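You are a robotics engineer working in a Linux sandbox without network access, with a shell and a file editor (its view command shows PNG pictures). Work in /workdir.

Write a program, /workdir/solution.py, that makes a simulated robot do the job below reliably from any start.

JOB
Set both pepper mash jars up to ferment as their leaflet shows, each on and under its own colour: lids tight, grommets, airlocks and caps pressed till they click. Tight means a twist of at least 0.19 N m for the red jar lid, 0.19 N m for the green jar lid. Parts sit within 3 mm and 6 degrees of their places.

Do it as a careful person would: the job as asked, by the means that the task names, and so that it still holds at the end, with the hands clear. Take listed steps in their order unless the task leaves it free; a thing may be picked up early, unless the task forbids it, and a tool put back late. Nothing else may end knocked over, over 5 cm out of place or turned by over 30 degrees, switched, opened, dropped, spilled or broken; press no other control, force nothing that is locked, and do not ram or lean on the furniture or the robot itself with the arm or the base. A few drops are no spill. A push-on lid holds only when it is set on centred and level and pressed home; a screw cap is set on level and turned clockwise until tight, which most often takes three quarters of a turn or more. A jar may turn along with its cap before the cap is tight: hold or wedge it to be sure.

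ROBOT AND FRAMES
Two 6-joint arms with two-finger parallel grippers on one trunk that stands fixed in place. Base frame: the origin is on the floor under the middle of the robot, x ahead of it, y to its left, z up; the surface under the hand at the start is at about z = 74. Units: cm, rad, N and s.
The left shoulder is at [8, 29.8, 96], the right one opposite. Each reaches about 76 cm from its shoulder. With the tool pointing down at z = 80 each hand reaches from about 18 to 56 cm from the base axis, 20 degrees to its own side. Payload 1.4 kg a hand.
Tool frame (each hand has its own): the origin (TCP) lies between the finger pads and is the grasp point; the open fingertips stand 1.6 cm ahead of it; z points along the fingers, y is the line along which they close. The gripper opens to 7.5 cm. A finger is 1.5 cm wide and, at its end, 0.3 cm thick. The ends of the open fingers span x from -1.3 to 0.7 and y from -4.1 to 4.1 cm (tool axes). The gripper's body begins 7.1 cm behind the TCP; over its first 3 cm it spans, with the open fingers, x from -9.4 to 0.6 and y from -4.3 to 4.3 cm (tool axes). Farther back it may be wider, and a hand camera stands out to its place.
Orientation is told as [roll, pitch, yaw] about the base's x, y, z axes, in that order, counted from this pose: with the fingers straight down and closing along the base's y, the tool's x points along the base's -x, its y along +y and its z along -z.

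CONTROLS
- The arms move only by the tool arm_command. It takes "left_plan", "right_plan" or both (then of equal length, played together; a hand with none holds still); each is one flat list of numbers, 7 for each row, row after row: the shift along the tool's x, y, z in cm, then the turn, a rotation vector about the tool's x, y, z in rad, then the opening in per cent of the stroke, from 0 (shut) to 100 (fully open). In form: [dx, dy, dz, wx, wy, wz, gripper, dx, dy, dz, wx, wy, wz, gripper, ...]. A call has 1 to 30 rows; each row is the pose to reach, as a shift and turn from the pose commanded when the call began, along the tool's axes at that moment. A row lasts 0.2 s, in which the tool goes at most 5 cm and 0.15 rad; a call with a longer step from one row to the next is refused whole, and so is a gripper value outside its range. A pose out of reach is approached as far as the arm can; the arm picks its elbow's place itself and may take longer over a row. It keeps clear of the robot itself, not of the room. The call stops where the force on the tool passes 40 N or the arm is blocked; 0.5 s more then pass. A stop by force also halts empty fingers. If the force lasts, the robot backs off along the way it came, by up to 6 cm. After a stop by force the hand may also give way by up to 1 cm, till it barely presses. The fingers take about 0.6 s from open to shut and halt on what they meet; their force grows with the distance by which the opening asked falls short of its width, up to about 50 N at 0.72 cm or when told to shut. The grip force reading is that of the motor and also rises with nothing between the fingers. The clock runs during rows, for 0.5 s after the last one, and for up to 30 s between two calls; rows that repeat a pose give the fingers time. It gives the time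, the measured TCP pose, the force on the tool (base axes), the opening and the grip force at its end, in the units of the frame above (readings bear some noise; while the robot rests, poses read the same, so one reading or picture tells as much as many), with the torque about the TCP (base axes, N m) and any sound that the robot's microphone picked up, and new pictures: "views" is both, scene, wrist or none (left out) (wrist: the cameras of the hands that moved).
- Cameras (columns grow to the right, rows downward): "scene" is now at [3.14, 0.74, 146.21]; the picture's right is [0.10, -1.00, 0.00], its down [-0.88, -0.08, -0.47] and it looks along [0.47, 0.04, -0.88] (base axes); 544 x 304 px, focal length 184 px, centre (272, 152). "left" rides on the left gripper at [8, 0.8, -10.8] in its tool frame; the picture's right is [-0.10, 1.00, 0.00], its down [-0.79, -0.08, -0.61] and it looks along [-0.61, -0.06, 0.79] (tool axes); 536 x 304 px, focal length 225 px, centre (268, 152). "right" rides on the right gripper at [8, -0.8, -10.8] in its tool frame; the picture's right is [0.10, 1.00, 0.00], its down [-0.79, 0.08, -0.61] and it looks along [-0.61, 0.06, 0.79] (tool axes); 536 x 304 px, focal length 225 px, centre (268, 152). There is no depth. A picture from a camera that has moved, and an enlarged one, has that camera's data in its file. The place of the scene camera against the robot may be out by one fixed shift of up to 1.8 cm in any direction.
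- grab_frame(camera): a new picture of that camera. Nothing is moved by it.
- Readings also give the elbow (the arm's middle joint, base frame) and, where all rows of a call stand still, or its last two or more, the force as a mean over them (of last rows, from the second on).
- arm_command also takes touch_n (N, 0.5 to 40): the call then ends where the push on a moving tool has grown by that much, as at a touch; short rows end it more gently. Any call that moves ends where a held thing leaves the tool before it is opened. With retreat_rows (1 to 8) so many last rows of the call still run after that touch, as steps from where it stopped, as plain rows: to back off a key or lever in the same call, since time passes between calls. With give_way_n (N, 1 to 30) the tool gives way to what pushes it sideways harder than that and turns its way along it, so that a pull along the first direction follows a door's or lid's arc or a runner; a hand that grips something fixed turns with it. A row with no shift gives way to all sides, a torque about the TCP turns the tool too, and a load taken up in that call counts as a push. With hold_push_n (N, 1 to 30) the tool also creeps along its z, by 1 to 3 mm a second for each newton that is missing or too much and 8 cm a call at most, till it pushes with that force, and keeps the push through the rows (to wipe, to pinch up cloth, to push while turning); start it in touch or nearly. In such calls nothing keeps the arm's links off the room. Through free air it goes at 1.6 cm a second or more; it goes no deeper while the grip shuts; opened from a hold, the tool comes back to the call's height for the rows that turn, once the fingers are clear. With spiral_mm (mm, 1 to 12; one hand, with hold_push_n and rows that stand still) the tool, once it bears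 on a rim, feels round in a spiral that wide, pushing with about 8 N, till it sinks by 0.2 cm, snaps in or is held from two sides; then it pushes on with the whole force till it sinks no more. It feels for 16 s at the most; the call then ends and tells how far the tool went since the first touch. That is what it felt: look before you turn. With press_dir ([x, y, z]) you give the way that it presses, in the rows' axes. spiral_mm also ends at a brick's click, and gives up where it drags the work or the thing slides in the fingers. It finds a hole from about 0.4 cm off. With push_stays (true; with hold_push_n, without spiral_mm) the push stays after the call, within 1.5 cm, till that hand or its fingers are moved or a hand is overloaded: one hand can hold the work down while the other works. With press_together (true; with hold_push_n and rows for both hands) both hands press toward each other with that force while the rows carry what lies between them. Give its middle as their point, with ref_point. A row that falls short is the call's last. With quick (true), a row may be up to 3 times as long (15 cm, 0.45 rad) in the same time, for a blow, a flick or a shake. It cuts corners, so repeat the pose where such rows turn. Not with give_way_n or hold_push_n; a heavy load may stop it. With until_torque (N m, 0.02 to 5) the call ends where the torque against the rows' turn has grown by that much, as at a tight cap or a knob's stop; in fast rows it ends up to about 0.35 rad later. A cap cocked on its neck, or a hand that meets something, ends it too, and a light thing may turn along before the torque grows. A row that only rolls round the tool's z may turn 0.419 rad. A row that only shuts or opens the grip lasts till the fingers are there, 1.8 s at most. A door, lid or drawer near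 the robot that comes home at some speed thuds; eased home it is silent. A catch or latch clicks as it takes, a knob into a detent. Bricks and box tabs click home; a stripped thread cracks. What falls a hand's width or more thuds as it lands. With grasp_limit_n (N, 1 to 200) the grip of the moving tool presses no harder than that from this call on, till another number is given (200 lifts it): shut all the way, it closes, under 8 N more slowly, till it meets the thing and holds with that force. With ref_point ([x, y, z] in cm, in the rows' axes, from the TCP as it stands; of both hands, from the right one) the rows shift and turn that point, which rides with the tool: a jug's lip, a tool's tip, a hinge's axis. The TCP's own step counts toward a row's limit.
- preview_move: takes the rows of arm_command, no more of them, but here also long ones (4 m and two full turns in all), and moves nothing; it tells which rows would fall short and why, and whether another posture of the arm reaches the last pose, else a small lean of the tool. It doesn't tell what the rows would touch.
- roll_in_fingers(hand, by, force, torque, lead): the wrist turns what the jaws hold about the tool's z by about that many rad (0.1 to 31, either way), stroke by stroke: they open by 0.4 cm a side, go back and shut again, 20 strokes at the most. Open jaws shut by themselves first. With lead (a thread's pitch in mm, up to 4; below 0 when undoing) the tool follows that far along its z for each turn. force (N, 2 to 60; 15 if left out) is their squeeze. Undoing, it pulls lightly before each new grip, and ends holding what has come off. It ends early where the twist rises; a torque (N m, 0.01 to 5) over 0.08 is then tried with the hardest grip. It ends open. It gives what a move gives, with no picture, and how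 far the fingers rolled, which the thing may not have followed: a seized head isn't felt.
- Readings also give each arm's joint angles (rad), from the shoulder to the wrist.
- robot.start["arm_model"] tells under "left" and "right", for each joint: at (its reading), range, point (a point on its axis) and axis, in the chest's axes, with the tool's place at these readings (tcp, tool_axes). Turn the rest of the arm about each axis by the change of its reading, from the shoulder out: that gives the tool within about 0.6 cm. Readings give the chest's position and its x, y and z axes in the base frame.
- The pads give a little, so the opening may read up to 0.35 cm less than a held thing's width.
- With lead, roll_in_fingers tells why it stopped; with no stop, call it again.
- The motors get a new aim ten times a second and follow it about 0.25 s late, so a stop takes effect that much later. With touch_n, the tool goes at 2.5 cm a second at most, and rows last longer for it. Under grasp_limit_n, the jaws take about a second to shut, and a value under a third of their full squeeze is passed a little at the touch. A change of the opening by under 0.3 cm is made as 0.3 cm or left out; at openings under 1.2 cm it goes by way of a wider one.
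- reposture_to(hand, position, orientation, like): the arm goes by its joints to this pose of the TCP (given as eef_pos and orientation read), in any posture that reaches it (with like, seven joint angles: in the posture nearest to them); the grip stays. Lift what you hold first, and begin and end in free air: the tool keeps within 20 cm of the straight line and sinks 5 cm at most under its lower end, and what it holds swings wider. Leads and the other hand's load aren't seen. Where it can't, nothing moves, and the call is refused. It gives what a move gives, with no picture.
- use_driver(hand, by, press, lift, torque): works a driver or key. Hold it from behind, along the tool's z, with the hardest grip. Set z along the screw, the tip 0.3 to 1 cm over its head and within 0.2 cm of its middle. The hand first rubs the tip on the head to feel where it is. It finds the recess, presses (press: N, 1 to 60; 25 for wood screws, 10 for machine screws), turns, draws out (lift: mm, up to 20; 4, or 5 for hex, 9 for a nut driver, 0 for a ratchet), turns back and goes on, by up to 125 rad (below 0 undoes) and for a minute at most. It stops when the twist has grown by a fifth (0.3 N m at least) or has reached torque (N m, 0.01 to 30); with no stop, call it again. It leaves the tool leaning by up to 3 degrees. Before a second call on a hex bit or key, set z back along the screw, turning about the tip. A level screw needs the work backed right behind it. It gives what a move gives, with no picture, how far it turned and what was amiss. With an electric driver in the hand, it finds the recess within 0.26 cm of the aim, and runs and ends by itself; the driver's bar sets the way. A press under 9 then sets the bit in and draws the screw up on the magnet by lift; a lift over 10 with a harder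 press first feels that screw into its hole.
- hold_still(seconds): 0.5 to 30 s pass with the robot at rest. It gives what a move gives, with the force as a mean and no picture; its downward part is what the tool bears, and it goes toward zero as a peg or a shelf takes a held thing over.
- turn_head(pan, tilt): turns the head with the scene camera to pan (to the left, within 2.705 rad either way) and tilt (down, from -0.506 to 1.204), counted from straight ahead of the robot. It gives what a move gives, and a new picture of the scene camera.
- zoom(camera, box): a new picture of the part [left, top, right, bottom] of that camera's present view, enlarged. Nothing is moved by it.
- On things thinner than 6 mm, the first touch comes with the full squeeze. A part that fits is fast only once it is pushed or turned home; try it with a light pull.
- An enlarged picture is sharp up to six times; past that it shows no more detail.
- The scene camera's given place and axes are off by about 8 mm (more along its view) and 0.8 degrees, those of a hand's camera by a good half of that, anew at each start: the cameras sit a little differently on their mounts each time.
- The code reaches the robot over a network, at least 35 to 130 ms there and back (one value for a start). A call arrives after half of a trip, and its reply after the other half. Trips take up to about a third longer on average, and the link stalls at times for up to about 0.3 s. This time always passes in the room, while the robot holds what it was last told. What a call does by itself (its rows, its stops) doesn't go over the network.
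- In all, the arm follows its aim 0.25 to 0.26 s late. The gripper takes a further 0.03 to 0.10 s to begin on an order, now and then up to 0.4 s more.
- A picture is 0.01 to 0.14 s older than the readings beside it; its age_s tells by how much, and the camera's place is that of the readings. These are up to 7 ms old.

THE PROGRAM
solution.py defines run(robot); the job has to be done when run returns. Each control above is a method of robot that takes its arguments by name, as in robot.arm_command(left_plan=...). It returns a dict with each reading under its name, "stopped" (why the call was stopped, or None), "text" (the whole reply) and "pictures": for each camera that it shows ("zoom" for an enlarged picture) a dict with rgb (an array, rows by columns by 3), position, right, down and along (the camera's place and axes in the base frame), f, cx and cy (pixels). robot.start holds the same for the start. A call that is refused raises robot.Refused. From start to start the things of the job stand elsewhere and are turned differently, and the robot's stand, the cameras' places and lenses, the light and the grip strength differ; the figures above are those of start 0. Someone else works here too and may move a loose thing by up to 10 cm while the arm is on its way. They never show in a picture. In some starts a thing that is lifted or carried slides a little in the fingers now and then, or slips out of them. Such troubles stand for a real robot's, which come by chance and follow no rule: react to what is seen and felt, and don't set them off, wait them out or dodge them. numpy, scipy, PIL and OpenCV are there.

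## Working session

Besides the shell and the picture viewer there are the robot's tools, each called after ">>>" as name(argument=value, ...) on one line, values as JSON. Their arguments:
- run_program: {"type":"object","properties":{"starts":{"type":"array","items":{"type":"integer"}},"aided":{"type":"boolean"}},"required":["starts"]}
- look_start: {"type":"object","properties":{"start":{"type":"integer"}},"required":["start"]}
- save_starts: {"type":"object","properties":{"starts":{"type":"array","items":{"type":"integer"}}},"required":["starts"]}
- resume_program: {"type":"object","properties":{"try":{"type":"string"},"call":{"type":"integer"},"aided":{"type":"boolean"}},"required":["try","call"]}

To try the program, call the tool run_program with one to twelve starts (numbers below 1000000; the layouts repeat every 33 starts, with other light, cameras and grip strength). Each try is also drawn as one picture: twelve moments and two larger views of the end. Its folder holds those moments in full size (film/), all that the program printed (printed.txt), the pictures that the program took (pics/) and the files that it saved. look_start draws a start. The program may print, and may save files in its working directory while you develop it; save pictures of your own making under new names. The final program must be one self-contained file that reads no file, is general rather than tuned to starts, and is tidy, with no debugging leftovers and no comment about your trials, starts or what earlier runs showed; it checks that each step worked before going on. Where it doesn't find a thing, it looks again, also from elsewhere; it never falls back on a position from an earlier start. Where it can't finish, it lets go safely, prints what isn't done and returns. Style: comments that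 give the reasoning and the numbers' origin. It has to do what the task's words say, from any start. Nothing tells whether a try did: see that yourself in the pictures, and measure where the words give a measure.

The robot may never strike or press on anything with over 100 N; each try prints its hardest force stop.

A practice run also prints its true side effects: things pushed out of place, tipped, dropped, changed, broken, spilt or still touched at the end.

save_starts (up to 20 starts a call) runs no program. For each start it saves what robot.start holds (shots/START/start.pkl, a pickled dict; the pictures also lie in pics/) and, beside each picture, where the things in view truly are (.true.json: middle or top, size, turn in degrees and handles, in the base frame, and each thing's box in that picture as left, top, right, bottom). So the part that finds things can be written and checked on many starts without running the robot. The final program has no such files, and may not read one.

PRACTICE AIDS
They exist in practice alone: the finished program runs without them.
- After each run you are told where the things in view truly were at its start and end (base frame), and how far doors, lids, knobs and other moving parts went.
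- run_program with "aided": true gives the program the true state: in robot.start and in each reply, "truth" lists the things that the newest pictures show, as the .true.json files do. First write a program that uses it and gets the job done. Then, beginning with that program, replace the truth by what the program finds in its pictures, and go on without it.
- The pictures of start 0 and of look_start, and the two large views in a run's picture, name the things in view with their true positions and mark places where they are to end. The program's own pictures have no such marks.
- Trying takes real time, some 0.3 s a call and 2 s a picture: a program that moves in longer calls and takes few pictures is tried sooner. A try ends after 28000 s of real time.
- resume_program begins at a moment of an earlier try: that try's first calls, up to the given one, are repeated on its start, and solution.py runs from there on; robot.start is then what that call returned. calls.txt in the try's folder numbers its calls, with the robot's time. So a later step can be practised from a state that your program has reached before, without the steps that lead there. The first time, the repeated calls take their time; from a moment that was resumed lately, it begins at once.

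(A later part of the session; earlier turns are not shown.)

```bash
cd /workdir && cat src/j_job.py src/k_fit.py src/l_run.py
```

```text
# ---------------------------------------------------------------------------
# Picking a part up and putting it down
# ---------------------------------------------------------------------------

SEEN = 0.25  # the least share of met edges for a thing that is where it is thought to be
JAR_WEIGHT = 2.9  # N, from how far the joints give under it; the other parts are too light to tell


def has_slid(hand):
    """Less than this is made up for by the aim; more calls for a new grip."""
    slide = offset_from(hand.held.local, inverse(hand.taken), carry(hand.taken, PINCH))
    return np.linalg.norm(slide[:3]) > 0.8 or abs(slide[4]) > np.radians(12)


def see(bench, hand, part, *host, wide=False):
    """Looks at the part and its host, and once more with a wider search if one doesn't show.

    The glass of a jar may hardly show, so the stand bears witness for a jar that is in it.
    """
    witnesses = [thing.parent if thing.kind == "jar" else thing for thing in host]
    for attempt in range(2):
        met = bench.look(hand, part, *host, wide=wide or attempt > 0)
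        missing = [thing for thing in [part] + witnesses if met.get(thing, SEEN) < SEEN]
        if not missing:
            if hand.held and has_slid(hand):
                raise Trouble(f"the {part.name} has slid in the fingers")
            return met
        for thing in missing:
            if thing is part and not bench.loose(part):
                bench.belief.loosen(part, spread(0.4, 0.3, 4, 6))
            else:
                bench.belief.loosen(bench.stack(thing)[0], spread(0.8, 0, 0, 5))
    raise Trouble(f"the {missing[0].name} is not where it should be")


def lookout(bench, hand, part, tool):
    """A pose back from the grip that shows the whole part, with the fingers higher than any loose jar.

    It is as like the grip as may be, since the errors of the joints change with the posture.
    """
    outward = (part.middle - YAW_AXIS * [1, hand.side, 1])[:2]
    plain = tool_pose(tool[:3, 3], np.arctan2(*outward[::-1]), np.radians([20, 50]))
    turned = np.concatenate([[tool]] + [between(tool, pose, [0.3, 0.6, 1.0]) for pose in plain])
    poses = np.concatenate([shift(z=up) @ turned @ shift(z=-back) for back in (7, 10, 13, 16) for up in (0, 2, 4, 6)])
    q, margin = hand.reach(poses)
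    room = bench.clearance(hand, q, hand.opening)
    view = View(hand.picture, hand.camera)
    skin = carry(hand.pose @ inverse(poses) @ part.pose, part.shape.skin())  # as it would stand before the camera
    score = np.minimum(margin / 0.15, 1) + np.minimum(room / 2.5, 1) + np.minimum(poses[:, 2, 3] - 86, 0) / 6
    score += 3 * view.inside(view.project(skin), 15).mean(1) - 9 * ((margin < 0.03) | (room < 0.3))
    score -= np.linalg.norm(poses[:, :3, 3] - tool[:3, 3], axis=1) / 50 + np.linalg.norm(poses[:, :3, :3] - tool[:3, :3], axis=(1, 2))
    return poses[np.argmax(score)]


def close_on(hand, part, grip):
    hand.grip(0, min(grip.squeeze, 6))  # under 8 N the fingers close slowly and jolt nothing
    if grip.squeeze > 6:
        hand.grip(0, grip.squeeze)
    pinched, closing = carry(part.pose, grip.height * UP), hand.pose[:3, 1]
    pose, skew, extra = part.pose, 0.0, 0.15 * grip.width
    if grip.skews.any():
        # A barrel that is taken askew turns square to the pads as far as the gap tells; they are 2 cm wide.
        skew = wrap(np.arctan2(pose[1, 2], pose[0, 2]) - np.arctan2(closing[1], closing[0]) - np.pi / 2, np.pi)
        widest = grip.width * (1 / np.cos(skew) - 1) + 2.0 * abs(np.tan(skew))
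        pose = nudged(pose, np.r_[np.zeros(5), -skew * np.clip(1 - (hand.gap - grip.width) / widest, 0, 1)], pinched)
        extra += widest
    if not 0.6 * grip.width < hand.gap < grip.width + extra:
        hand.grip(grip.opening)
        raise Trouble(f"the fingers missed the {part.name}")
    centred = frame(p=closing * (closing @ (hand.pose[:3, 3] - pinched))) @ pose
    part.put(hand, centred, np.r_[0.15, 0.05, 0.15, np.radians([1.5, 2.5, 1.5]) + 0.2 * abs(skew)])
    hand.held, hand.grasp, hand.taken = part, grip, inverse(part.local)


def pick_up(bench, hand, part, grip, hold):
    bench.make_way(hand)
    hand.opening = grip.opening
    bench.travel(hand, lookout(bench, hand, part, part.pose @ hold))
    bench.belief.loosen(part, spread(0.15, 0, 0, 2))
    see(bench, hand, part, wide=True)
    bench.travel(hand, shift(z=0.7) @ part.pose @ hold, [bench.top] + bench.stack(part))
    see(bench, hand, part)
    hand.take_aim(part.pose @ hold, PINCH, 0.7, within=0.08)
    hand.sink(PINCH, carry(part.pose @ hold, PINCH)[2], within=0.12, stride=0.45)
    close_on(hand, part, grip)
    hand.load = JAR_WEIGHT * (part.kind == "jar")
    hand.glide(shift(z=2.5) @ hand.pose, speed=5)
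    see(bench, hand, part)


def let_go(hand, parent, sigma, by=1.3):
    part = hand.held
    pose = part.pose
    hand.held, hand.load = None, 0.0
    hand.grip(hand.grasp.width + by)
    part.put(parent, pose, sigma)


def withdraw(hand):
    hand.glide(shift(z=2.0) @ hand.pose @ shift(z=-1.5), speed=6)


def put_down(bench, hand, spots):
    """Puts the held part down at the one of the spots that suits the hand best.

    One that has swung far in the fingers may have to be set on its edge and tip the last bit.
    """
    part, opening = hand.held, hand.grasp.width + 1.3
    poses = spun(spots[:, None], SPINS).reshape(-1, 4, 4)
    skin, fingers = carry(part.local, part.shape.skin()), finger_points(opening).reshape(-1, 3)
    for hold in between(inverse(part.local), hand.taken, [0, 0.4, 0.7, 1]):
        tools = poses @ hold
        bottom, tips = ((tools[:, 2, :3] @ points.T).min(1) for points in (skin, fingers))
        tools[:, 2, 3] = TABLE_Z - np.minimum(bottom, tips - 0.15)
        fall = np.maximum(bottom - tips + 0.15, 0)
        score = ease(bench, hand, tools, opening, [bench.top]) * np.exp(-fall / 0.3) * (fall < 2.5)
        if score.max() > 0:
            break
    else:
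        raise Trouble(f"there is no place to put the {part.name} down")
    tool, pose = tools[np.argmax(score)], poses[np.argmax(score)]
    bench.travel(hand, shift(z=2.0) @ tool)
    bench.look(hand, part, wide=True)
    points = np.r_[carry(part.local, part.shape.skin()), fingers]
    lowest = points[np.argmin(points @ hand.pose[2, :3])]
    hand.glide(shift(z=TABLE_Z + 0.5 - carry(tool, lowest)[2]) @ tool, speed=4)
    hand.load = 0.0
    hand.sink(lowest, TABLE_Z - 0.25, within=0.15, stride=0.4)
    pose[:2, 3] = part.pose[:2, 3]
    let_go(hand, bench.table, np.zeros(6))
    part.put(bench.table, pose, spread(0.3, 0.02, 0.2, 6))
    withdraw(hand)


def fetch(bench, seat):
    """Gives a hand that holds the part for the seat in such a way that it reaches the seat."""
    for _ in range(4):
        parts = [part for part in bench.known if part.kind == seat.kind and part.colour in (seat.colour, None)
                 and (bench.loose(part) or part is seat.part)]
        if not parts:
            raise Trouble(f"no {seat.kind} is to be seen")
        part = min(parts, key=lambda part: np.linalg.norm(part.middle - seat.at(0)[:3, 3]))
        hand, grip, hold, spot = plan_move(bench, part, seat, shun=0.4 * seat.failures)
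        pick_up(bench, hand, part, grip, hold)
        if spot is None:
            return hand
        put_down(bench, hand, spot[None])
    raise Trouble(f"no grip on the {part.name} reaches its place")


# ---------------------------------------------------------------------------
# Fitting a part
# ---------------------------------------------------------------------------

# The leaflet's steps: the part, what it goes on, and heights of its bottom over that thing's
# bottom, measured in pictures: where it first can touch, under which it surely has gone in,
# where it is let go, and where it is home.
STEPS = [("jar", "stand", 3.15, 2.65, 1.1, 1.2), ("weight", "jar", 9.15, 8.65, 5.9, 5.82),
         ("lid", "jar", 9.15, 8.7, 8.25, 7.8), ("grommet", "lid", 1.73, 1.55, 1.25, 1.31),
         ("airlock", "grommet", 1.5, 0.9, -0.2, -0.15), ("bell", "airlock", 6.7, 6.2, 5.2, 3.1),
         ("cap", "airlock", 6.7, 6.35, 5.9, 5.85)]
BORE = {"weight": 2.12, "bell": 1.55}  # the radius of the mouth that a part is sunk into
PLAY = {"jar": 0.1, "weight": 0.5, "bell": 0.15}  # how far a part that is home can be off its seat's axis
# Where a part is tried in turn, in cm from where the pictures put its seat.
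PECKS = [(0, 0)] * 2 + [(r * np.cos(2.4 * i), r * np.sin(2.4 * i)) for i, r in enumerate(np.linspace(0.1, 0.3, 11))]
LET_SINK = 0.45  # how far the fingers open in a mouth
FINGERTIPS = Grip(1.3, 0, 1.52)  # on a grommet or a cap; this far apart they stand beside the grommet's hole
PUSHES = (8, 17, 22, 27, 32)  # N; the fits click at 20 N at the most
# The twist is read from the motors. A lid that runs free reads 0.08 to 0.2 N m, mostly friction
# of the joints, so a reading that has grown by 0.3 N m is well over the 0.19 N m that are asked for.
FREE_TWIST, RISE, TIGHT = 0.14, 0.11, 0.3


class Seat:
    """The place of one part."""

    def __init__(self, colour, under, kind, mouth, inside, release, home):
        self.colour, self.under, self.kind = colour, under, kind
        self.mouth, self.inside, self.release, self.home = mouth, inside, release, home
        self.centre = shift(POCKET_X * (1 if colour == "green" else -1), POCKET_Y) if kind == "jar" else np.eye(4)
        self.part, self.failures = None, 0
        self.fast = self.done = False  # fast: the part has clicked in or is on its thread

    @property
    def host(self):
        return self.under.part if isinstance(self.under, Seat) else self.under

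    def at(self, height):
        return self.host.pose @ self.centre @ frame(p=np.multiply.outer(height, UP))

    def miss(self):
        """The part's distance from the seat's axis, its height in the host, and its tilt in degrees."""
        pose = inverse(self.at(0)) @ self.part.pose
        return np.hypot(*pose[:2, 3]), pose[2, 3], np.degrees(np.arccos(min(pose[2, 2], 1.0)))

    def has_taken(self):
        """Whether the part is far enough in to be left there."""
        off, height, tilt = self.miss()
        return self.fast or (off < 0.35 + PLAY.get(self.kind, 0) and height < self.inside + 0.15 and tilt < 12)

    def settle(self, height, doubt=0.02):
        """A part that is in stands upright on the seat's axis, more exactly than a picture can tell."""
        own, play = inverse(self.at(0)) @ self.part.pose, PLAY.get(self.kind, 0.01)
        yaw = np.arctan2(own[1, 0], own[0, 0])
        if self.kind == "jar":  # square to its pocket
            yaw, own[:2, 3] = yaw - wrap(yaw, np.pi / 2), 0.6 * own[:2, 3]
        own = frame(turn(2, yaw), np.r_[np.clip(own[:2, 3], -play, play), height])
        self.part.put(self.host, self.at(0) @ own, spread(0.6 * min(play, 0.15), doubt, 0.05, 1.0))


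class Fitting:
    """One hand at work at a seat."""

    def __init__(self, bench, seat):
        self.bench, self.seat, self.stack = bench, seat, bench.stack(seat.host)
        self.hand = self.hold = None  # the tool's pose in the part's frame
        self.spin = self.stroke = 0.0
        self.jar = seat
        while self.jar.kind != "jar":
            self.jar = self.jar.under

    def tool(self, height, turned=0.0):
        """The tool's pose with the part at that height, and turned clockwise by so much."""
        return spun(self.seat.at(height), self.spin - turned) @ self.hold

    @property
    def bottom(self):
        return inverse(self.hold)[:3, 3]

    @property
    def height(self):
        return carry(inverse(self.seat.at(0)) @ self.hand.pose, self.bottom)[2]

    def look(self, wide=False):
        part = self.seat.part
        met = see(self.bench, self.hand, part, self.seat.host, wide=wide)
        if self.hand.held:
            self.hold = inverse(part.local)
        return met

    def shaken(self):
        """After a touch, the part may have slid in the fingers, the jar in its pocket and the stand on the table."""
        self.bench.belief.loosen(self.stack[0], spread(0.04, 0, 0, 0.3))
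        if self.hand.held:
            self.bench.belief.loosen(self.seat.part, SLIDE / 2)
        if self.jar.done:
            self.jar.settle(self.jar.home)

    def choose_spin(self, opening):
        seat = self.seat
        spins = np.arange(4) * np.pi / 2 if seat.kind == "jar" else SPINS
        score = np.minimum(*[ease(self.bench, self.hand, spun(seat.at(height), spins) @ self.hold, opening, self.stack + [seat.part])
                             for height in (seat.release, seat.mouth + 1.5)])
        if seat.kind == "lid":  # as long a stroke as the arm makes with ease
            strokes = np.minimum.accumulate([np.roll(score, steps) for steps in range(19)])
            steps = max(np.count_nonzero(strokes.max(1) > 0.45) - 1, 4)
            score, self.stroke = strokes[steps], steps * SPINS[1]
        if score.max() <= 0:
            raise Trouble(f"the hand can't get at the place of the {seat.part.name}")
        self.spin = spins[np.argmax(score)]

    def lowest(self):
        """How low the part can be taken. The fingers must keep off the rim of a mouth, also as they open."""
        seat = self.seat
        if seat.kind not in BORE:
            return seat.release
        slices = finger_points(self.hand.grasp.width + LET_SINK)
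        fingers = carry(self.hold, np.linspace(slices[:, :-1], slices[:, 1:], 8).reshape(-1, 3))
        too_wide = fingers[np.hypot(fingers[:, 0], fingers[:, 1]) > BORE[seat.kind] - 0.25]
        return max(seat.release, seat.mouth - too_wide[:, 2].min() + (0.7 if seat.kind == "bell" else 0.1))

    def take_aim(self, height, over, aside=(0, 0), within=0.05):
        """Hovers over the height till a picture shows that nothing is left to correct."""
        for _ in range(3):
            self.look()
            if not self.hand.take_aim(shift(*aside) @ self.tool(height), self.bottom, over, within):
                break

    def bring(self):
        """Fetches the part and lowers it into the mouth. If it stays on the rim, it is lifted and aimed anew."""
        bench, seat = self.bench, self.seat
        hand = self.hand = fetch(bench, seat)
        seat.part, self.hold = hand.held, inverse(hand.held.local)
        self.choose_spin(hand.grasp.opening)
        bench.travel(hand, self.tool(seat.mouth + 1.6))
        self.shaken()
        bench.belief.loosen(seat.part, SLIDE)
        self.look(wide=True)
        for aside in PECKS:
            hand.glide(self.tool(seat.mouth + 0.6), speed=3)
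            self.take_aim(seat.mouth, 0.6, aside, 0.05 if seat.kind in ("grommet", "jar") else 0.07)
            hand.sink(self.bottom, seat.at(max(seat.inside - 0.4, seat.release))[2, 3], within=0.12)
            if seat.kind == "airlock":  # its stem is a tight fit all the way
                self.push(PUSHES[0])
            if self.height < seat.inside:
                break
            self.shaken()
        else:
            if seat.kind != "grommet":  # which finds its hole from this near once it is free
                raise Trouble(f"the {seat.part.name} doesn't go in")
        hand.load = 0.0
        if seat.kind == "weight":  # nothing but the aim centres it
            hand.glide(self.tool(self.lowest() + 0.5), speed=1.5)
            self.take_aim(self.lowest(), 0.5, within=0.05)
            hand.sink(self.bottom, seat.at(self.lowest())[2, 3], within=0.15)
        elif self.height > self.lowest() + 0.2 and seat.kind != "airlock":
            hand.glide(self.tool(self.lowest()), speed=1.5)

    def return_to(self, grip, opening):
        """Brings empty fingers to where they hold or press the part in the seat."""
        bench, seat = self.bench, self.seat
        score = np.array([seat_ease(bench, hand, grip, seat) * (1 + 0.5 * (hand is self.hand)) for hand in bench.hands])
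        side, lean, _ = np.unravel_index(np.argmax(score), score.shape)
        hand = self.hand = bench.hands[side]
        self.hold, hand.opening = grip.holds[lean], opening
        self.choose_spin(opening)
        bench.make_way(hand)
        bench.travel(hand, self.tool(seat.miss()[1] + 1.1))
        self.look(wide=True)
        height = seat.miss()[1]
        hand.take_aim(self.tool(height), self.bottom, 0.8, within=0.08)
        hand.sink(self.bottom, seat.at(height)[2, 3], within=0.15)

    def take_hold(self):
        """Shuts the fingers on the part in the seat, which is round, so its turn can be set at will."""
        part = self.seat.part
        part.pose = spun(frame(self.seat.at(0)[:3, :3], part.pose[:3, 3]), self.spin)
        close_on(self.hand, part, STANDING[part.kind][0])
        self.hold = inverse(part.local)

    def push(self, force):
        """Presses down and lets up in one call, since a call that ends pressed counts as blocked."""
        share = np.array([0.2, 0.4, 0.6, 0.8, 1, 1, 1, 1, 0.75, 0.5, 0.25, 0])
        start = self.height
        heights = start + (min(start, self.seat.home) - 0.15 - start) * np.maximum.accumulate(share)
        try:
            self.hand.follow(self.hand.reach(self.tool(heights))[0], push=force * share, at=self.bottom)
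        except Overload:
            pass  # the arm has given all that it can in this posture
        self.shaken()

    def press_home(self):
        for force in PUSHES:
            self.push(force)
            self.seat.fast |= "snap" in self.hand.sounds
            if self.seat.fast:
                return
        raise Trouble(f"the {self.seat.part.name} hasn't clicked")

    def twist(self):
        hand = self.hand
        return (hand.moment + np.cross(hand.pose[:3, 3] - self.seat.part.middle, hand.force) / 100)[2]

    def screw(self):
        """Turns the lid in small steps till it is tight. The pocket holds the square jar,
        and a push of 8 N keeps the lid on its thread and the stand on the table."""
        hand, hold = self.hand, self.hold
        turned, strained, free = 0.0, 0.0, [FREE_TWIST] * 3
        self.seat.fast = True
        while len(free) < 130:  # three turns
            if turned > self.stroke - 0.03:
                self.release()
                self.look()
                self.hold, back = hold, np.linspace(turned, 0, int(turned / 0.13) + 2)
                hand.follow(hand.reach(self.tool(self.seat.miss()[1], back))[0])
                self.take_hold()
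                turned = 0.0
            step = min(0.05 if strained else 0.14, self.stroke - turned)
            hand.follow(hand.reach(self.tool(self.height, turned + step * np.array([0.5, 1.0])))[0], push=8, at=self.bottom)
            turned += step
            rise = self.twist() - np.median(free)
            if rise < RISE:
                free.append(self.twist())
            strained = strained + step if rise > RISE or (strained and turned < 0.2) else 0.0
            # If the twist stays up without growing, the stand has begun to slide round.
            if rise > TIGHT or (strained > 0.5 and rise > 0.2):
                return
            if strained > 0.8:
                break
        raise Trouble(f"the {self.seat.part.name} doesn't get tight")

    def release(self):
        hand, seat = self.hand, self.seat
        if seat.kind == "lid":
            hand.follow(np.tile(hand.angles, (2, 1)), push=np.array([4, 0]), at=self.bottom)
            let_go(hand, seat.host, np.zeros(6), by=2)
            seat.settle(seat.miss()[1], doubt=0.15)
            self.bench.belief.loosen(self.stack[0], spread(0.1, 0, 0, 1))
        elif seat.kind in BORE:  # the part sinks home by itself
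            let_go(hand, seat.host, np.zeros(6), by=LET_SINK)
            seat.settle(seat.home, doubt=0.2)
            hand.glide(shift(z=2.5) @ hand.pose, speed=2.5)
        else:
            let_go(hand, seat.host, spread(0.08, 0.15, 2, 1))
        self.shaken()

    def check(self):
        """A part that is down in its seat is upright and centred by it, so its height tells most."""
        seat = self.seat
        withdraw(self.hand)
        self.look()
        off, height, tilt = seat.miss()
        if abs(height - seat.home) > (0.4 if seat.kind == "lid" else 0.6) or off > 0.7 or tilt > 10:
            raise Trouble(f"the {seat.part.name} doesn't sit right")
        seat.settle(height if seat.kind in ("lid", "cap") else seat.home, doubt=0.04)
        seat.done = True


def fit_part(bench, seat):
    """Does one step of the leaflet for one jar, or finishes it after a try that broke off."""
    work, kind = Fitting(bench, seat), seat.kind
    for hand in bench.hands:
        hand.sounds = ""
    if not (seat.part in bench.known and seat.has_taken()) or kind in ("jar", "weight", "bell"):
        work.bring()
    elif kind in ("lid", "airlock"):
        work.return_to(STANDING[kind][0], STANDING[kind][0].opening)
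        work.take_hold()
    if kind == "lid":
        work.screw()
    elif kind == "airlock":
        work.press_home()
    if work.hand:
        work.release()
    if kind in ("grommet", "cap"):
        if work.hand:
            withdraw(work.hand)
        work.return_to(FINGERTIPS, FINGERTIPS.width)
        work.press_home()
    work.check()


# ---------------------------------------------------------------------------
# The job
# ---------------------------------------------------------------------------

TRIES = 6  # for each step


def free_hands(bench, seat):
    """After a step has broken off: leaves a held part in its seat or on the table, and backs away."""
    for hand in bench.hands:
        part = hand.held
        if part:
            hand.grip(0, hand.grasp.squeeze)
            if hand.gap < 0.4 * hand.grasp.width:  # it has slipped out
                let_go(hand, bench.table, np.zeros(6))
                bench.known.remove(part)
            elif part is seat.part and seat.has_taken():
                let_go(hand, seat.host, spread(0.1, 0.2, 2, 1))
            else:
                withdraw(hand)
                put_down(bench, hand, free_spots(bench, part))
        if bench.clearance(hand, hand.angles[None], hand.gap)[0] < 1.0:
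            withdraw(hand)


def start_afresh(bench, seat):
    """Gets the hands empty and clear and checks the table. Tells whether that has worked."""
    for _ in range(3):
        try:
            free_hands(bench, seat)
            bench.survey()
            return True
        except (Trouble, Overload) as trouble:
            print(f"While backing off: {trouble}")
    return False


def run(robot):
    bench = Bench(robot)
    stand, = (part for part in bench.parts if part.kind == "stand")
    seats = {}
    for kind, host, *heights in STEPS:
        for colour in ("red", "green"):
            seats[kind, colour] = Seat(colour, seats.get((host, colour), stand), kind, *heights)
    for seat in seats.values():
        while not seat.done and seat.failures < TRIES and (seat.under is stand or seat.under.done):
            try:
                fit_part(bench, seat)
            except (Trouble, Overload) as trouble:
                print(f"{seat.colour} {seat.kind}: {trouble}")
                seat.failures += 1
                if not start_afresh(bench, seat):
                    seat.failures = TRIES
    start_afresh(bench, seat)
    for seat in seats.values():
        if not seat.done:
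            print(f"Not done: the {seat.kind} of the {seat.colour} jar")
```

```bash
cd /workdir && cat tmp/e9.py && cat tmp/devtools.py && cat ov.py && diff old/src_ctx7/i_grips.py src/i_grips.py | head -120
```

```text
import traceback
def wrapm(cls,name,after):
    f=getattr(cls,name)
    def g(s,*a,**k):
        c=SPY[0].calls;r=f(s,*a,**k);after(s,r,SPY[0].calls-c,*a);return r
    setattr(cls,name,g)
def rep(tag,w,m=None):
    seat,hand=w.seat,w.hand;part=seat.part
    d=(inverse(seat.at(0))@part.pose);e=part.middle-seat.at(0)[:3,3];tp,th=truth_of(part),truth_of(seat.host);s=''
    if tp and th and m is not None:
        o=carry(frame(turn(2,np.radians(th['yaw']))),seat.centre[:3,3]);s='| true %s z %.2f tilt %s/%s'%((np.array(tp['centre'])-th['centre']-o)[:2],tp['foot_top_z'][0]-th['foot_top_z'][0],tp['tilt'],th['tilt'])
        if part.kind=='lid': s+=' yaw %d %d'%(tp['yaw'],th['yaw'])
    log('  %s t%.0f est %s z %.2f tilt %.1f %s'%(tag,SPY[0].clock,e[:2],d[2,3] if not hand.held and m is not None else w.height,seat.miss()[2],s),'' if m is None else '#%d met %.2f %.2f'%(NV[0],m.get(part,-1),m.get(seat.host,-1)))
W=[None];TWIST=[5]
def lean_of(h): return np.degrees(np.arccos(-h[2,2]))
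wrapm(Fitting,'__init__',lambda s,r,c,*a:(W.__setitem__(0,s),log('==',s.seat.colour,s.seat.kind,'t%.0f'%SPY[0].clock,'call',SPY[0].calls)))
wrapm(Fitting,'choose_spin',lambda s,r,c,*a:log('  at seat',s.hand.name,'lean %.0f'%lean_of(s.hold),'gap',s.hand.gap,'stroke %.0f'%np.degrees(s.stroke),'r %.0f'%np.linalg.norm(s.seat.at(0)[:2,3]-YAW_AXIS[:2]*[1,s.hand.side])))
wrapm(Fitting,'look',lambda s,r,c,*a:rep('look',s,r))
wrapm(Hand,'sink',lambda s,r,c,*a:W[0] and W[0].hand is s and W[0].seat.part and rep('sunk(aim %d, %d) %s'%(AIM[0],c,r),W[0]))
AIM=[0];wrapm(Hand,'take_aim',lambda s,r,c,*a:AIM.__setitem__(0,c))
wrapm(Fitting,'push',lambda s,r,c,*a:log('    push',a[0],'z %.2f'%s.height))
TW=[];wrapm(Fitting,'twist',lambda s,r,c,*a:TW.append(r) if not TW or TW[-1]!=r else 0)
_rel=Fitting.release
def rel(s):
    if TW: log('    twist',' '.join('%d'%(100*x) for x in TW),'z %.2f'%s.height);TW.clear()
    if s.seat.kind=='weight':
        s.bench.robot.grab_frame(camera=s.hand.name);rep('before release',s,{})
    _rel(s)
Fitting.release=rel
_pick=pick_up
def pick_up(bench,hand,part,grip,hold):
    log('  pick',part.name,part.middle,hand.name,np.array(plan_move.last),'#%d'%NV[0])
    if part.kind=='jar' and TWIST[0]: hold=spun(np.eye(4),np.radians(TWIST[0]))@hold;TWIST[0]*=-1
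    _pick(bench,hand,part,grip,hold)
    t=truth_of(part)
    if part.kind=='jar' and t: log('    jar yaw-hand lifted: est %.1f true %.1f'%(wrap(yaw_of(part.pose[:,0])-yaw_of(hand.pose[:,1]),90),wrap(t['yaw']-yaw_of(hand.pose[:,1]),90)))
    log('    picked gap',hand.gap,'hold err',offset_from(inverse(part.local),hold,PINCH)*[1,1,1,57,57,57],'t%.0f'%SPY[0].clock)
_co=close_on
def yaw_of(R): return np.degrees(np.arctan2(R[1],R[0]))
def close_on(hand,part,grip):
    t=truth_of(part)
    if part.kind=='jar' and t: log('    jar yaw-hand: est %.1f true %.1f'%(wrap(yaw_of(part.pose[:,0])-yaw_of(hand.pose[:,1]),90),wrap(t['yaw']-yaw_of(hand.pose[:,1]),90)))
    _co(hand,part,grip)
_fs=follow_slide
def follow_slide(views,part):
    a=part.local;_fs(views,part)
    if not np.allclose(a,part.local): log('    SLID #%d'%(NV[0]+1),offset_from(part.local,a,PINCH)*[1,1,1,57,57,57])
_see=see
def see(bench,hand,*things,**k):
    n=NV[0];m=_see(bench,hand,*things,**k)
    if NV[0]>n+1: log('    second look #%d'%NV[0],[round(m.get(t,-1),2) for t in things])
    return m
_fp=fit_part
def fit_part(b,seat):
    try: _fp(b,seat)
    except (Trouble,Overload) as e:
        log('TROUBLE',e,'#%d'%NV[0],'call',SPY[0].calls,[f.name for f in traceback.extract_tb(e.__traceback__) if f.name!='g'][2:]);raise
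wrapm(Bench,'survey',lambda s,r,c,*a:log('survey #%d t%.0f missing'%(NV[0],SPY[0].clock),[p.name for p in s.parts if p not in s.known]))
_run=run
def run(robot):
    try: _run(Spy(robot));log('END t%.0f'%SPY[0].clock)
    except Exception: log('CRASH',traceback.format_exc())
import pickle,time,os
from PIL import Image,ImageDraw
np.set_printoptions(precision=2,suppress=True,linewidth=200)
KIND={'jar stand':'stand','airlock rack':'rack','jar lid':'lid','grommet':'grommet','airlock cap':'cap','airlock bell':'bell','glass weight':'weight','mash jar':'jar','airlock':'airlock','airlock leaflet':'leaflet'}
def true_list(ts):
    out=[]
    for t in ts:
        n=t['name'];col=None
        for c in ('red','green','white'):
            if n.startswith(c+' '): n=n[len(c)+1:];col=c if c!='white' else None
        k=KIND[n];R=turn(2,np.radians(t['yaw']))
        if k=='leaflet':
            R=turn(2,np.radians(wrap(t['yaw']+90,180)));P=frame(R@turn(1,np.radians(30)),np.r_[t['centre'][:2],74]-R[:,0]*9.65)
        elif t['tilt']>45:
            R=R@turn(1,-np.pi/2);P=frame(R,np.array(t['centre'])-R@SHAPES[k].middle)
        else: P=frame(R,[t['centre'][0],t['centre'][1],t['foot_top_z'][0]])
        out.append((k,col,P))
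    return out
def draw(view,things,scale=2,gam=0.6,others=None):
    im=Image.fromarray((255*(view.rgb/255.)**gam).astype(np.uint8)).resize((int(view.width*scale),int(view.height*scale)),Image.BICUBIC);d=ImageDraw.Draw(im)
    for t in things:
        l,_=visible_edges(view,t,things if others is None else others,6/view.scale(t))
        for u in (view.project(carry(t.pose,l))+0.5)*scale: d.ellipse([u[0]-1,u[1]-1,u[0]+.5,u[1]+.5],fill='yellow')
    for c in cv2.findContours(view.covered,cv2.RETR_LIST,cv2.CHAIN_APPROX_SIMPLE)[0]:
        if len(c)>2: d.polygon([tuple(u) for u in (c[:,0]+.5)*scale],outline='cyan')
    return im
def TP(p,yaw=0,tilt=0): return tool_pose(p,np.radians(yaw),np.radians(tilt))
class Fake:
    def __init__(s,start): s.start=start
def fake_bench(start,T,extent=None):
    b=Bench.__new__(Bench);b.robot=Fake(start);b.belief=Belief();b.hands=[Hand(b.robot,b.belief,n) for n in SIDE];b.table=Node(b.belief,None,np.eye(4),np.zeros(6));b.random=np.random.default_rng(0)
    b.parts=b.known=[Thing(b.table,k,c,P,spread(.1,.02,.1,1)) for k,c,P in T];b.extent=extent;b.furnish()
    for h in b.hands: h.read_angles=solve(parked(h),h.side)[0];h.aim=h.read=parked(h);h.nudge(np.zeros(12))
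    return b
LOGF=[None]
def log(*a):
    if LOGF[0] is None: LOGF[0]=open('log.txt','w')
    print(*[round(float(x),2) if isinstance(x,(float,np.floating)) else x for x in a],file=LOGF[0],flush=True)
class Spy:
    """Wraps the robot: keeps the newest truth, logs unusual lines."""
    def __init__(s,robot):
        s.r=robot;s.start=robot.start;s.last=robot.start;s.clock=0;s.calls=0;s.now=[];SPY[0]=s
        import sys,types
        m=sys.modules['dev']=types.ModuleType('dev');m.__dict__.update(globals())
        for v in globals().values():
            if isinstance(v,type) and v.__module__==Spy.__init__.__globals__['__name__']: v.__module__='dev'
    def __reduce_ex__(s,p): return (Fake,(None,))
    def __getattr__(s,n):
        f=getattr(s.r,n)
        def g(**k):
            r=f(**k);s.calls+=1
            if 'clock' in r: s.last=r;s.clock=r['clock']
            if isinstance(r.get('truth'),list): s.now=r['truth']
            if r.get('heard'): log('   [%.0f] heard'%s.clock,r['heard'])
            if r.get('stopped'): log('   [%.0f] STOP'%s.clock,r['stopped'])
            return r
        return g
SPY=[None]
def truth_of(thing,now=None):
    c=[]
    for t in now or getattr(SPY[0],'now',[]):
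        n=t['name'];col=None
        for x in ('red','green','white'):
            if n.startswith(x+' '): n=n[len(x)+1:];col=x if x!='white' else None
        if KIND[n]==thing.kind and col==thing.colour: c.append(t)
    return min(c,key=lambda t:np.linalg.norm(t['centre']-thing.middle)) if c else None
_fit=fit;NV=[0]
def fit(views,things,scenery,focus=None):
    if not SPY[0]: return _fit(views,things,scenery,focus)
    import gzip
    NV[0]+=1;os.makedirs('ov',exist_ok=True);sm=[v.__dict__.pop('smooth') for v in views]
    with gzip.open('ov/%03d.pkl'%NV[0],'wb',1) as f: pickle.dump((views,things,scenery,getattr(SPY[0],'now',[])),f)
    for v,x in zip(views,sm): v.smooth=x
    m=_fit(views,things,scenery,focus)
    ims=[draw(v,[t for t in things if 'finger' not in t.kind or t.parent is v.camera.parent],1 if v.width>600 else 1.4,others=scenery) for v in [views[0]]+[v for v in views[1:2] if v.camera is not views[0].camera]]
    o=Image.new('RGB',(sum(i.width for i in ims),ims[0].height))
    for k,i in enumerate(ims): o.paste(i,(k*ims[0].width,0))
    o.save('ov/%03d.jpg'%NV[0],quality=85)
    return m
def load_fit(run,n):
    import gzip
    views,things,scenery,now=pickle.load(gzip.open(f'runs/{run}/ov/{n:03d}.pkl'))
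    for v in views: v.smooth=cv2.GaussianBlur(v.rgb.astype(np.float32),(0,0),.8)
    for t in views[0].camera.belief.members:
        if isinstance(t,Thing):
            if t.kind in SHAPES and t.kind not in ('top','walls','plate'): t.shape=SHAPES[t.kind]
    return views,things,scenery,now
_send=Hand.send
def send(s,aims,**o):
    a0,r0=solve(s.aim,s.side)[0],s.read_angles
    try: return _send(s,aims,**o)
    finally:
        if SPY[0]:
            r=SPY[0].last
            with open('moves.pkl','ab') as f: pickle.dump(dict(t=SPY[0].clock,n=NV[0],side=s.side,a0=a0,r0=r0,aims=np.array(aims),read=s.read_angles,F=r[s.name+'_contact_force'],M=r[s.name+'_moment'],held=s.held and s.held.kind,gap=s.gap,who=[f.name for f in __import__('traceback').extract_stack()[-4:-1]]),f)
Hand.send=send
def load_moves(run):
    f=open(f'runs/{run}/moves.pkl','rb');o=[]
    while f.peek(1): o.append(pickle.load(f))
    return o
def bench_from(run,n):
    views,things,scenery,now=load_fit(run,n);b=Bench.__new__(Bench);b.belief=views[0].camera.belief;M=b.belief.members;b.random=np.random.default_rng(0)
    b.hands=[m for m in M if isinstance(m,Hand)];T=[m for m in M if isinstance(m,Thing)];b.parts=[t for t in T if (t.kind,t.colour) in PARTS];b.known=[t for t in scenery if t in b.parts]
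    b.top,b.walls,b.plate=[[t for t in T if t.kind==k][-1] for k in ('top','walls','plate')];b.table=b.top.parent;b.extent=b.top.shape.boxes[0][:,:2];b.views=views;b.now=now
    return b
def part_of(b,name): return [p for p in b.parts if p.name==name]
import sys
from PIL import Image,ImageDraw
ims=[];run=None
for a in sys.argv[1:]:
    if 'start' in a: run=a;continue
    im=Image.open(f'runs/{run}/ov/{int(a):03d}.jpg');w=1240 if im.width>2.5*im.height else 620 if im.height<500 else 1240;im=im.resize((w,int(w*im.height/im.width)));ImageDraw.Draw(im).text((3,3),run+' #'+a,fill='magenta');ims.append(im)
o=Image.new('RGB',(1240,sum(i.height for i in ims)));y=0
for i in ims: o.paste(i,(0,y));y+=i.height
o.save('tmp/a.png')
7d6
< PINCH = np.array([0.15, 0.0, 1.15])  # the point of the tool that goes on a part's axis
8a8
> LEANS = np.arange(0, 81, 5)
15c15,16
<     lies, they pinch that height of its axis and reach past it by depth.
---
>     lies, they pinch that height of its axis and reach past it by depth; they close level but
>     for one of the rolls, and square to the axis but for one of the skews.
18,20c19,22
<     def __init__(self, width, squeeze, height, leans=np.arange(0, 81, 5), depth=None, rolls=(0,)):
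<         self.width, self.squeeze, self.height, self.opening = width, squeeze, height, min(width + 1.7, FULL_GAP)
<         self.leans, self.rolls, self.lying = np.radians(leans), np.radians(rolls), depth is not None
---
>     def __init__(self, width, squeeze, height, leans=LEANS, spins=SPINS, depth=None, rolls=(), skews=(0,), room=1.7):
>         self.width, self.squeeze, self.height, self.opening = width, squeeze, height, min(width + room, FULL_GAP)
>         self.leans, self.spins, self.lying = np.radians(leans), spins, depth is not None
>         self.rolls, self.skews = np.radians(np.r_[0, rolls, np.negative(rolls)]), np.radians(skews)
30,33c32,38
<     def tools(self, pose, upright=False):
<         """The tool's poses on a part at that pose, by lean and by turn about the part's axis."""
<         if upright or not self.lying:
<             return spun(pose, SPINS) @ self.holds[:, None]
---
>     def tools(self, pose, any_turn=False):
>         """The tool's poses on a part at that pose, by lean and by turn about the part's axis.
> 
>         A part that is yet to be put there can have any turn, so fewer poses stand for all.
>         """
>         if abs(pose[2, 2]) > 0.7:
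>             return spun(pose, SPINS[::3] if any_turn else self.spins) @ self.holds[:, None]
35c40,43
<         return spun(pose, level + np.pi * (self.leans < 0)[:, None] + self.rolls) @ self.holds[:, None]
---
>         tools = spun(pose, level + np.pi * (self.leans < 0)[:, None] + self.rolls) @ self.holds[:, None]
>         if any_turn:
>             return tools[:, :1]
>         return np.concatenate([nudged(tools, np.r_[np.zeros(5), skew], carry(pose, self.height * UP)) for skew in self.skews], 1)
38,44c46,54
< # The fingertips stay clear of the table, of the lid under a grommet and of the shoulders of a
< # jar. Rubber and thin parts get a light squeeze; the full one flattens a grommet to half its width.
< STANDING = {"jar": Grip(4.84, 50, 7.65), "weight": Grip(1.44, 30, 1.05), "lid": Grip(5.56, 50, 0.35),
<             "grommet": Grip(2.38, 3, 0.72), "airlock": Grip(3.38, 45, 4.7), "bell": Grip(2.22, 15, 2.05),
<             "cap": Grip(3.94, 20, 0.35)}
< # An airlock that lies across the arm's reach or by a wall is drawn nearer by its stem, which
< # is so far off the table that the fingers can close aslant.
---
> # The first grip of each list also serves to fit the part; the others only draw it nearer.
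> # The fingertips stay clear of the table and of the lid under a grommet. The pads set a jar's square
> # body straighter than a picture can. Rubber and thin parts get a light squeeze; the full one
> # flattens a grommet to half its width.
> STANDING = {"jar": [Grip(5.6, 50, 4.8, spins=SPINS[::15], room=1.9), Grip(4.84, 50, 7.65)],
>             "weight": [Grip(1.44, 30, 1.25)], "lid": [Grip(5.56, 50, 0.5)], "grommet": [Grip(2.38, 3, 0.72)],
>             "airlock": [Grip(3.38, 45, 4.7)], "bell": [Grip(2.22, 15, 2.05)], "cap": [Grip(3.94, 20, 0.5)]}
> # An airlock that lies across the arm's reach or by a wall needs fingers that close aslant. The
> # table leaves room for that if they go less deep, and most at the stem.
46,47c56,59
< LYING = {"airlock": [Grip(3.38, 45, 4.6, ACROSS, 1.25, (0, -10, 10)),
<                      Grip(0.9, 30, 0.85, -np.arange(80, 141, 10), 0.65, (0, -12, 12, -24, 24, -36, 36, -46, 46))]}
---
> LYING = {"airlock": [Grip(3.38, 45, 4.6, ACROSS, depth=1.25, rolls=[10]),
>                      Grip(3.38, 45, 4.45, ACROSS, depth=0.55, rolls=[8, 16, 23], room=1.2),
>                      Grip(0.94, 30, 0.7, np.r_[-155:-59:5, 120:156:5], depth=0.55, rolls=[12, 24, 34, 42, 50]),
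>                      Grip(3.38, 45, 4.45, ACROSS, depth=0.55, rolls=[8, 14], skews=[-30, -20, 20, 30], room=2.6)]}
51,52c63
<     """The first one also serves to fit the part."""
<     return [STANDING[part.kind]] if part.pose[2, 2] > 0.7 else LYING[part.kind]
---
>     return (STANDING if part.pose[2, 2] > 0.7 else LYING)[part.kind]
64,66c75,77
<     score = np.minimum((margin - 0.04) / 0.25, 1) - 0.15 * (q[:, 4] - np.pi / 2) ** 2 - 0.02 * q[:, 5] ** 2
<     score *= 1 - np.abs(flat[:, 2, 1])
<     score[(flat[:, 2] @ np.c_[finger_points(opening).reshape(-1, 3), np.ones(96)].T).min(1) < TABLE_Z + 0.1 - bool(hand.held)] = -1
---
>     score = np.minimum((margin - 0.04) / 0.25, 1) * (1 - 0.15 * (q[:, 4] - np.pi / 2) ** 2 - 0.02 * q[:, 5] ** 2)
>     score *= 1 - 0.8 * np.abs(flat[:, 2, 1])
>     score[(flat[:, 2] @ np.c_[finger_points(opening).reshape(-1, 3), np.ones(96)].T).min(1) < TABLE_Z + 0.1] = -1
77c88
<     score = np.minimum(*(ease(bench, hand, grip.tools(seat.at(height), True), grip.opening, spare)
---
>     score = np.minimum(*(ease(bench, hand, grip.tools(seat.at(height)), grip.opening, spare)
84c95
<     best = np.radians(50 if grip.lying else 25)
---
>     best = np.radians(50 if grip.lying else 22)
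91c102,104
<     points = level_grid(low + 7, high - 6, 5.0).reshape(-1, 3) + UP
---
>     poses = resting_poses(part.kind)[::3 if part.kind == "airlock" else 99]
>     radius = np.linalg.norm(carry(poses[0], part.shape.skin())[:, :2], axis=1).max()
>     points = level_grid(low + 6, np.minimum(high - 5, (72, 99)), 4.0).reshape(-1, 3) + UP
94,95c107
<             points = points[other.shape.distance(carry(inverse(other.pose), points)) > part.shape.size + 1.0]
<     poses = resting_poses(part.kind)[::3 if part.kind == "airlock" else 99]
---
>             points = points[other.shape.distance(carry(inverse(other.pose), points)) > radius + 1.2]
110,112c122,128
<     spare = [bench.top] + bench.stack(part)
<     grips = grips_for(part)
<     picks = [for_hands(grip.tools(part.pose), grip) for grip in grips]
---
>     def at_spots(grip):
>         score = for_hands(np.array([grip.tools(pose, True) for pose in spots]), grip)
>         if len(grip.spins) == 4:  # one of a jar's sides has to suit, however it is turned
>             score = score.reshape(*score.shape[:3], 4, -1).max(3).min(3, keepdims=True)
>         return np.moveaxis(score.max(3), 1, 0)
> 
>     spare, grips = [bench.top] + bench.stack(part), grips_for(part)
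114,119c130,132
<     if part.kind == "jar":  # square, so it fits its pocket in four ways only
<         onward = np.max([np.roll(seats, quarter * len(SPINS) // 4, 2) for quarter in range(4)], 0)
<     else:
<         onward = seats.max(2, keepdims=True)
<     score, grip, spot = both(picks[0], onward), grips[0], None
<     if score.max() < 0.4:
---
>     score = both(for_hands(grips[0].tools(part.pose), grips[0]), seats.max(2, keepdims=True))
>     best, grip, spot = score.max(), grips[0], None
>     if best < 0.4:
121,122c134,135
```

```bash
cd /workdir && head -20 runs/025_start9/log.txt; ./py ov.py 025_start9 5 6 7 && sed -n 108,150p old/src_ctx7/i_grips.py
```

```text
survey #4 t9 missing ['bell']
== red jar t30 call 17
  pick red jar [65.44 22.92 78.57] left [ 0.95 40.    0.    0.95] #6
    second look #9 [np.float32(0.26)]
    jar yaw-hand: est -4.8 true -5.1
    SLID #10 [ 1.5  0.  -1.8  0.  -0.  -0. ]
TROUBLE the red jar has slid in the fingers #10 call 42 ['bring', 'fetch', 'pick_up', 'pick_up', 'see', 'see']
survey #13 t73 missing []
== red jar t73 call 61
  pick red jar [58.65 23.34 78.58] left [ 1.24 40.    0.    0.93] #13
    second look #15 [np.float32(0.28)]
    jar yaw-hand: est 5.2 true 0.6
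    SLID #17 [ 2.83  0.   -3.05  0.   41.78 -0.  ]
TROUBLE the red jar has slid in the fingers #17 call 79 ['bring', 'fetch', 'pick_up', 'pick_up', 'see', 'see']
    SLID #18 [ -1.52   0.     1.19  -0.   -35.81   0.  ]
survey #20 t112 missing []
== red jar t112 call 97
  pick red jar [ 36.59 -13.47  78.57] left [ 1.56 50.    0.    0.93] #20
TROUBLE the red jar is not where it should be #22 call 102 ['bring', 'fetch', 'pick_up', 'pick_up', 'see', 'see']
survey #24 t128 missing []
        return np.array([ease(bench, hand, tools, grip.opening, spare) for hand in bench.hands])

    spare = [bench.top] + bench.stack(part)
    grips = grips_for(part)
    picks = [for_hands(grip.tools(part.pose), grip) for grip in grips]
    seats = np.array([seat_ease(bench, hand, grips[0], seat) for hand in bench.hands])
    if part.kind == "jar":  # square, so it fits its pocket in four ways only
        onward = np.max([np.roll(seats, quarter * len(SPINS) // 4, 2) for quarter in range(4)], 0)
    else:
        onward = seats.max(2, keepdims=True)
    score, grip, spot = both(picks[0], onward), grips[0], None
    if score.max() < 0.4:
        spots = free_spots(bench, part)
        stops = [np.moveaxis(for_hands(np.array([way.tools(pose)[:, ::9 if way.lying else 3] for pose in spots]), way).max(3), 1, 0)
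                 for way in grips]
        # Where no one stop will do, any stop that gives the next plan much choice is a gain.
        then = both(stops[0], seats.max(2)).max((1, 2))
        gain = then + 0.02 * (stops[0] > 0.3).mean((1, 2))
        best = score.max()
        for way, pick, stop in zip(grips, picks, stops):
            worth = both(both(pick.max(2), stop).max((1, 2)), gain) * np.where(then > 0, 0.6, 0.01)
            if worth.max() > best:
                best, at = worth.max(), np.argmax(worth)
                score, grip, spot = both(pick, stop[at][..., None]), way, spots[at]
    if score.max() <= 0:
        raise Trouble(f"the {part.name} is out of reach")
    score = score * (1 + shun * bench.random.random(score.shape))
    side, lean, spin = np.unravel_index(np.argmax(score), score.shape)
    plan_move.last = (score.max(), np.degrees(grip.leans[lean]), picks[0].max(), seats.max())
    return bench.hands[side], grip, inverse(part.pose) @ grip.tools(part.pose)[lean, spin], spot
```

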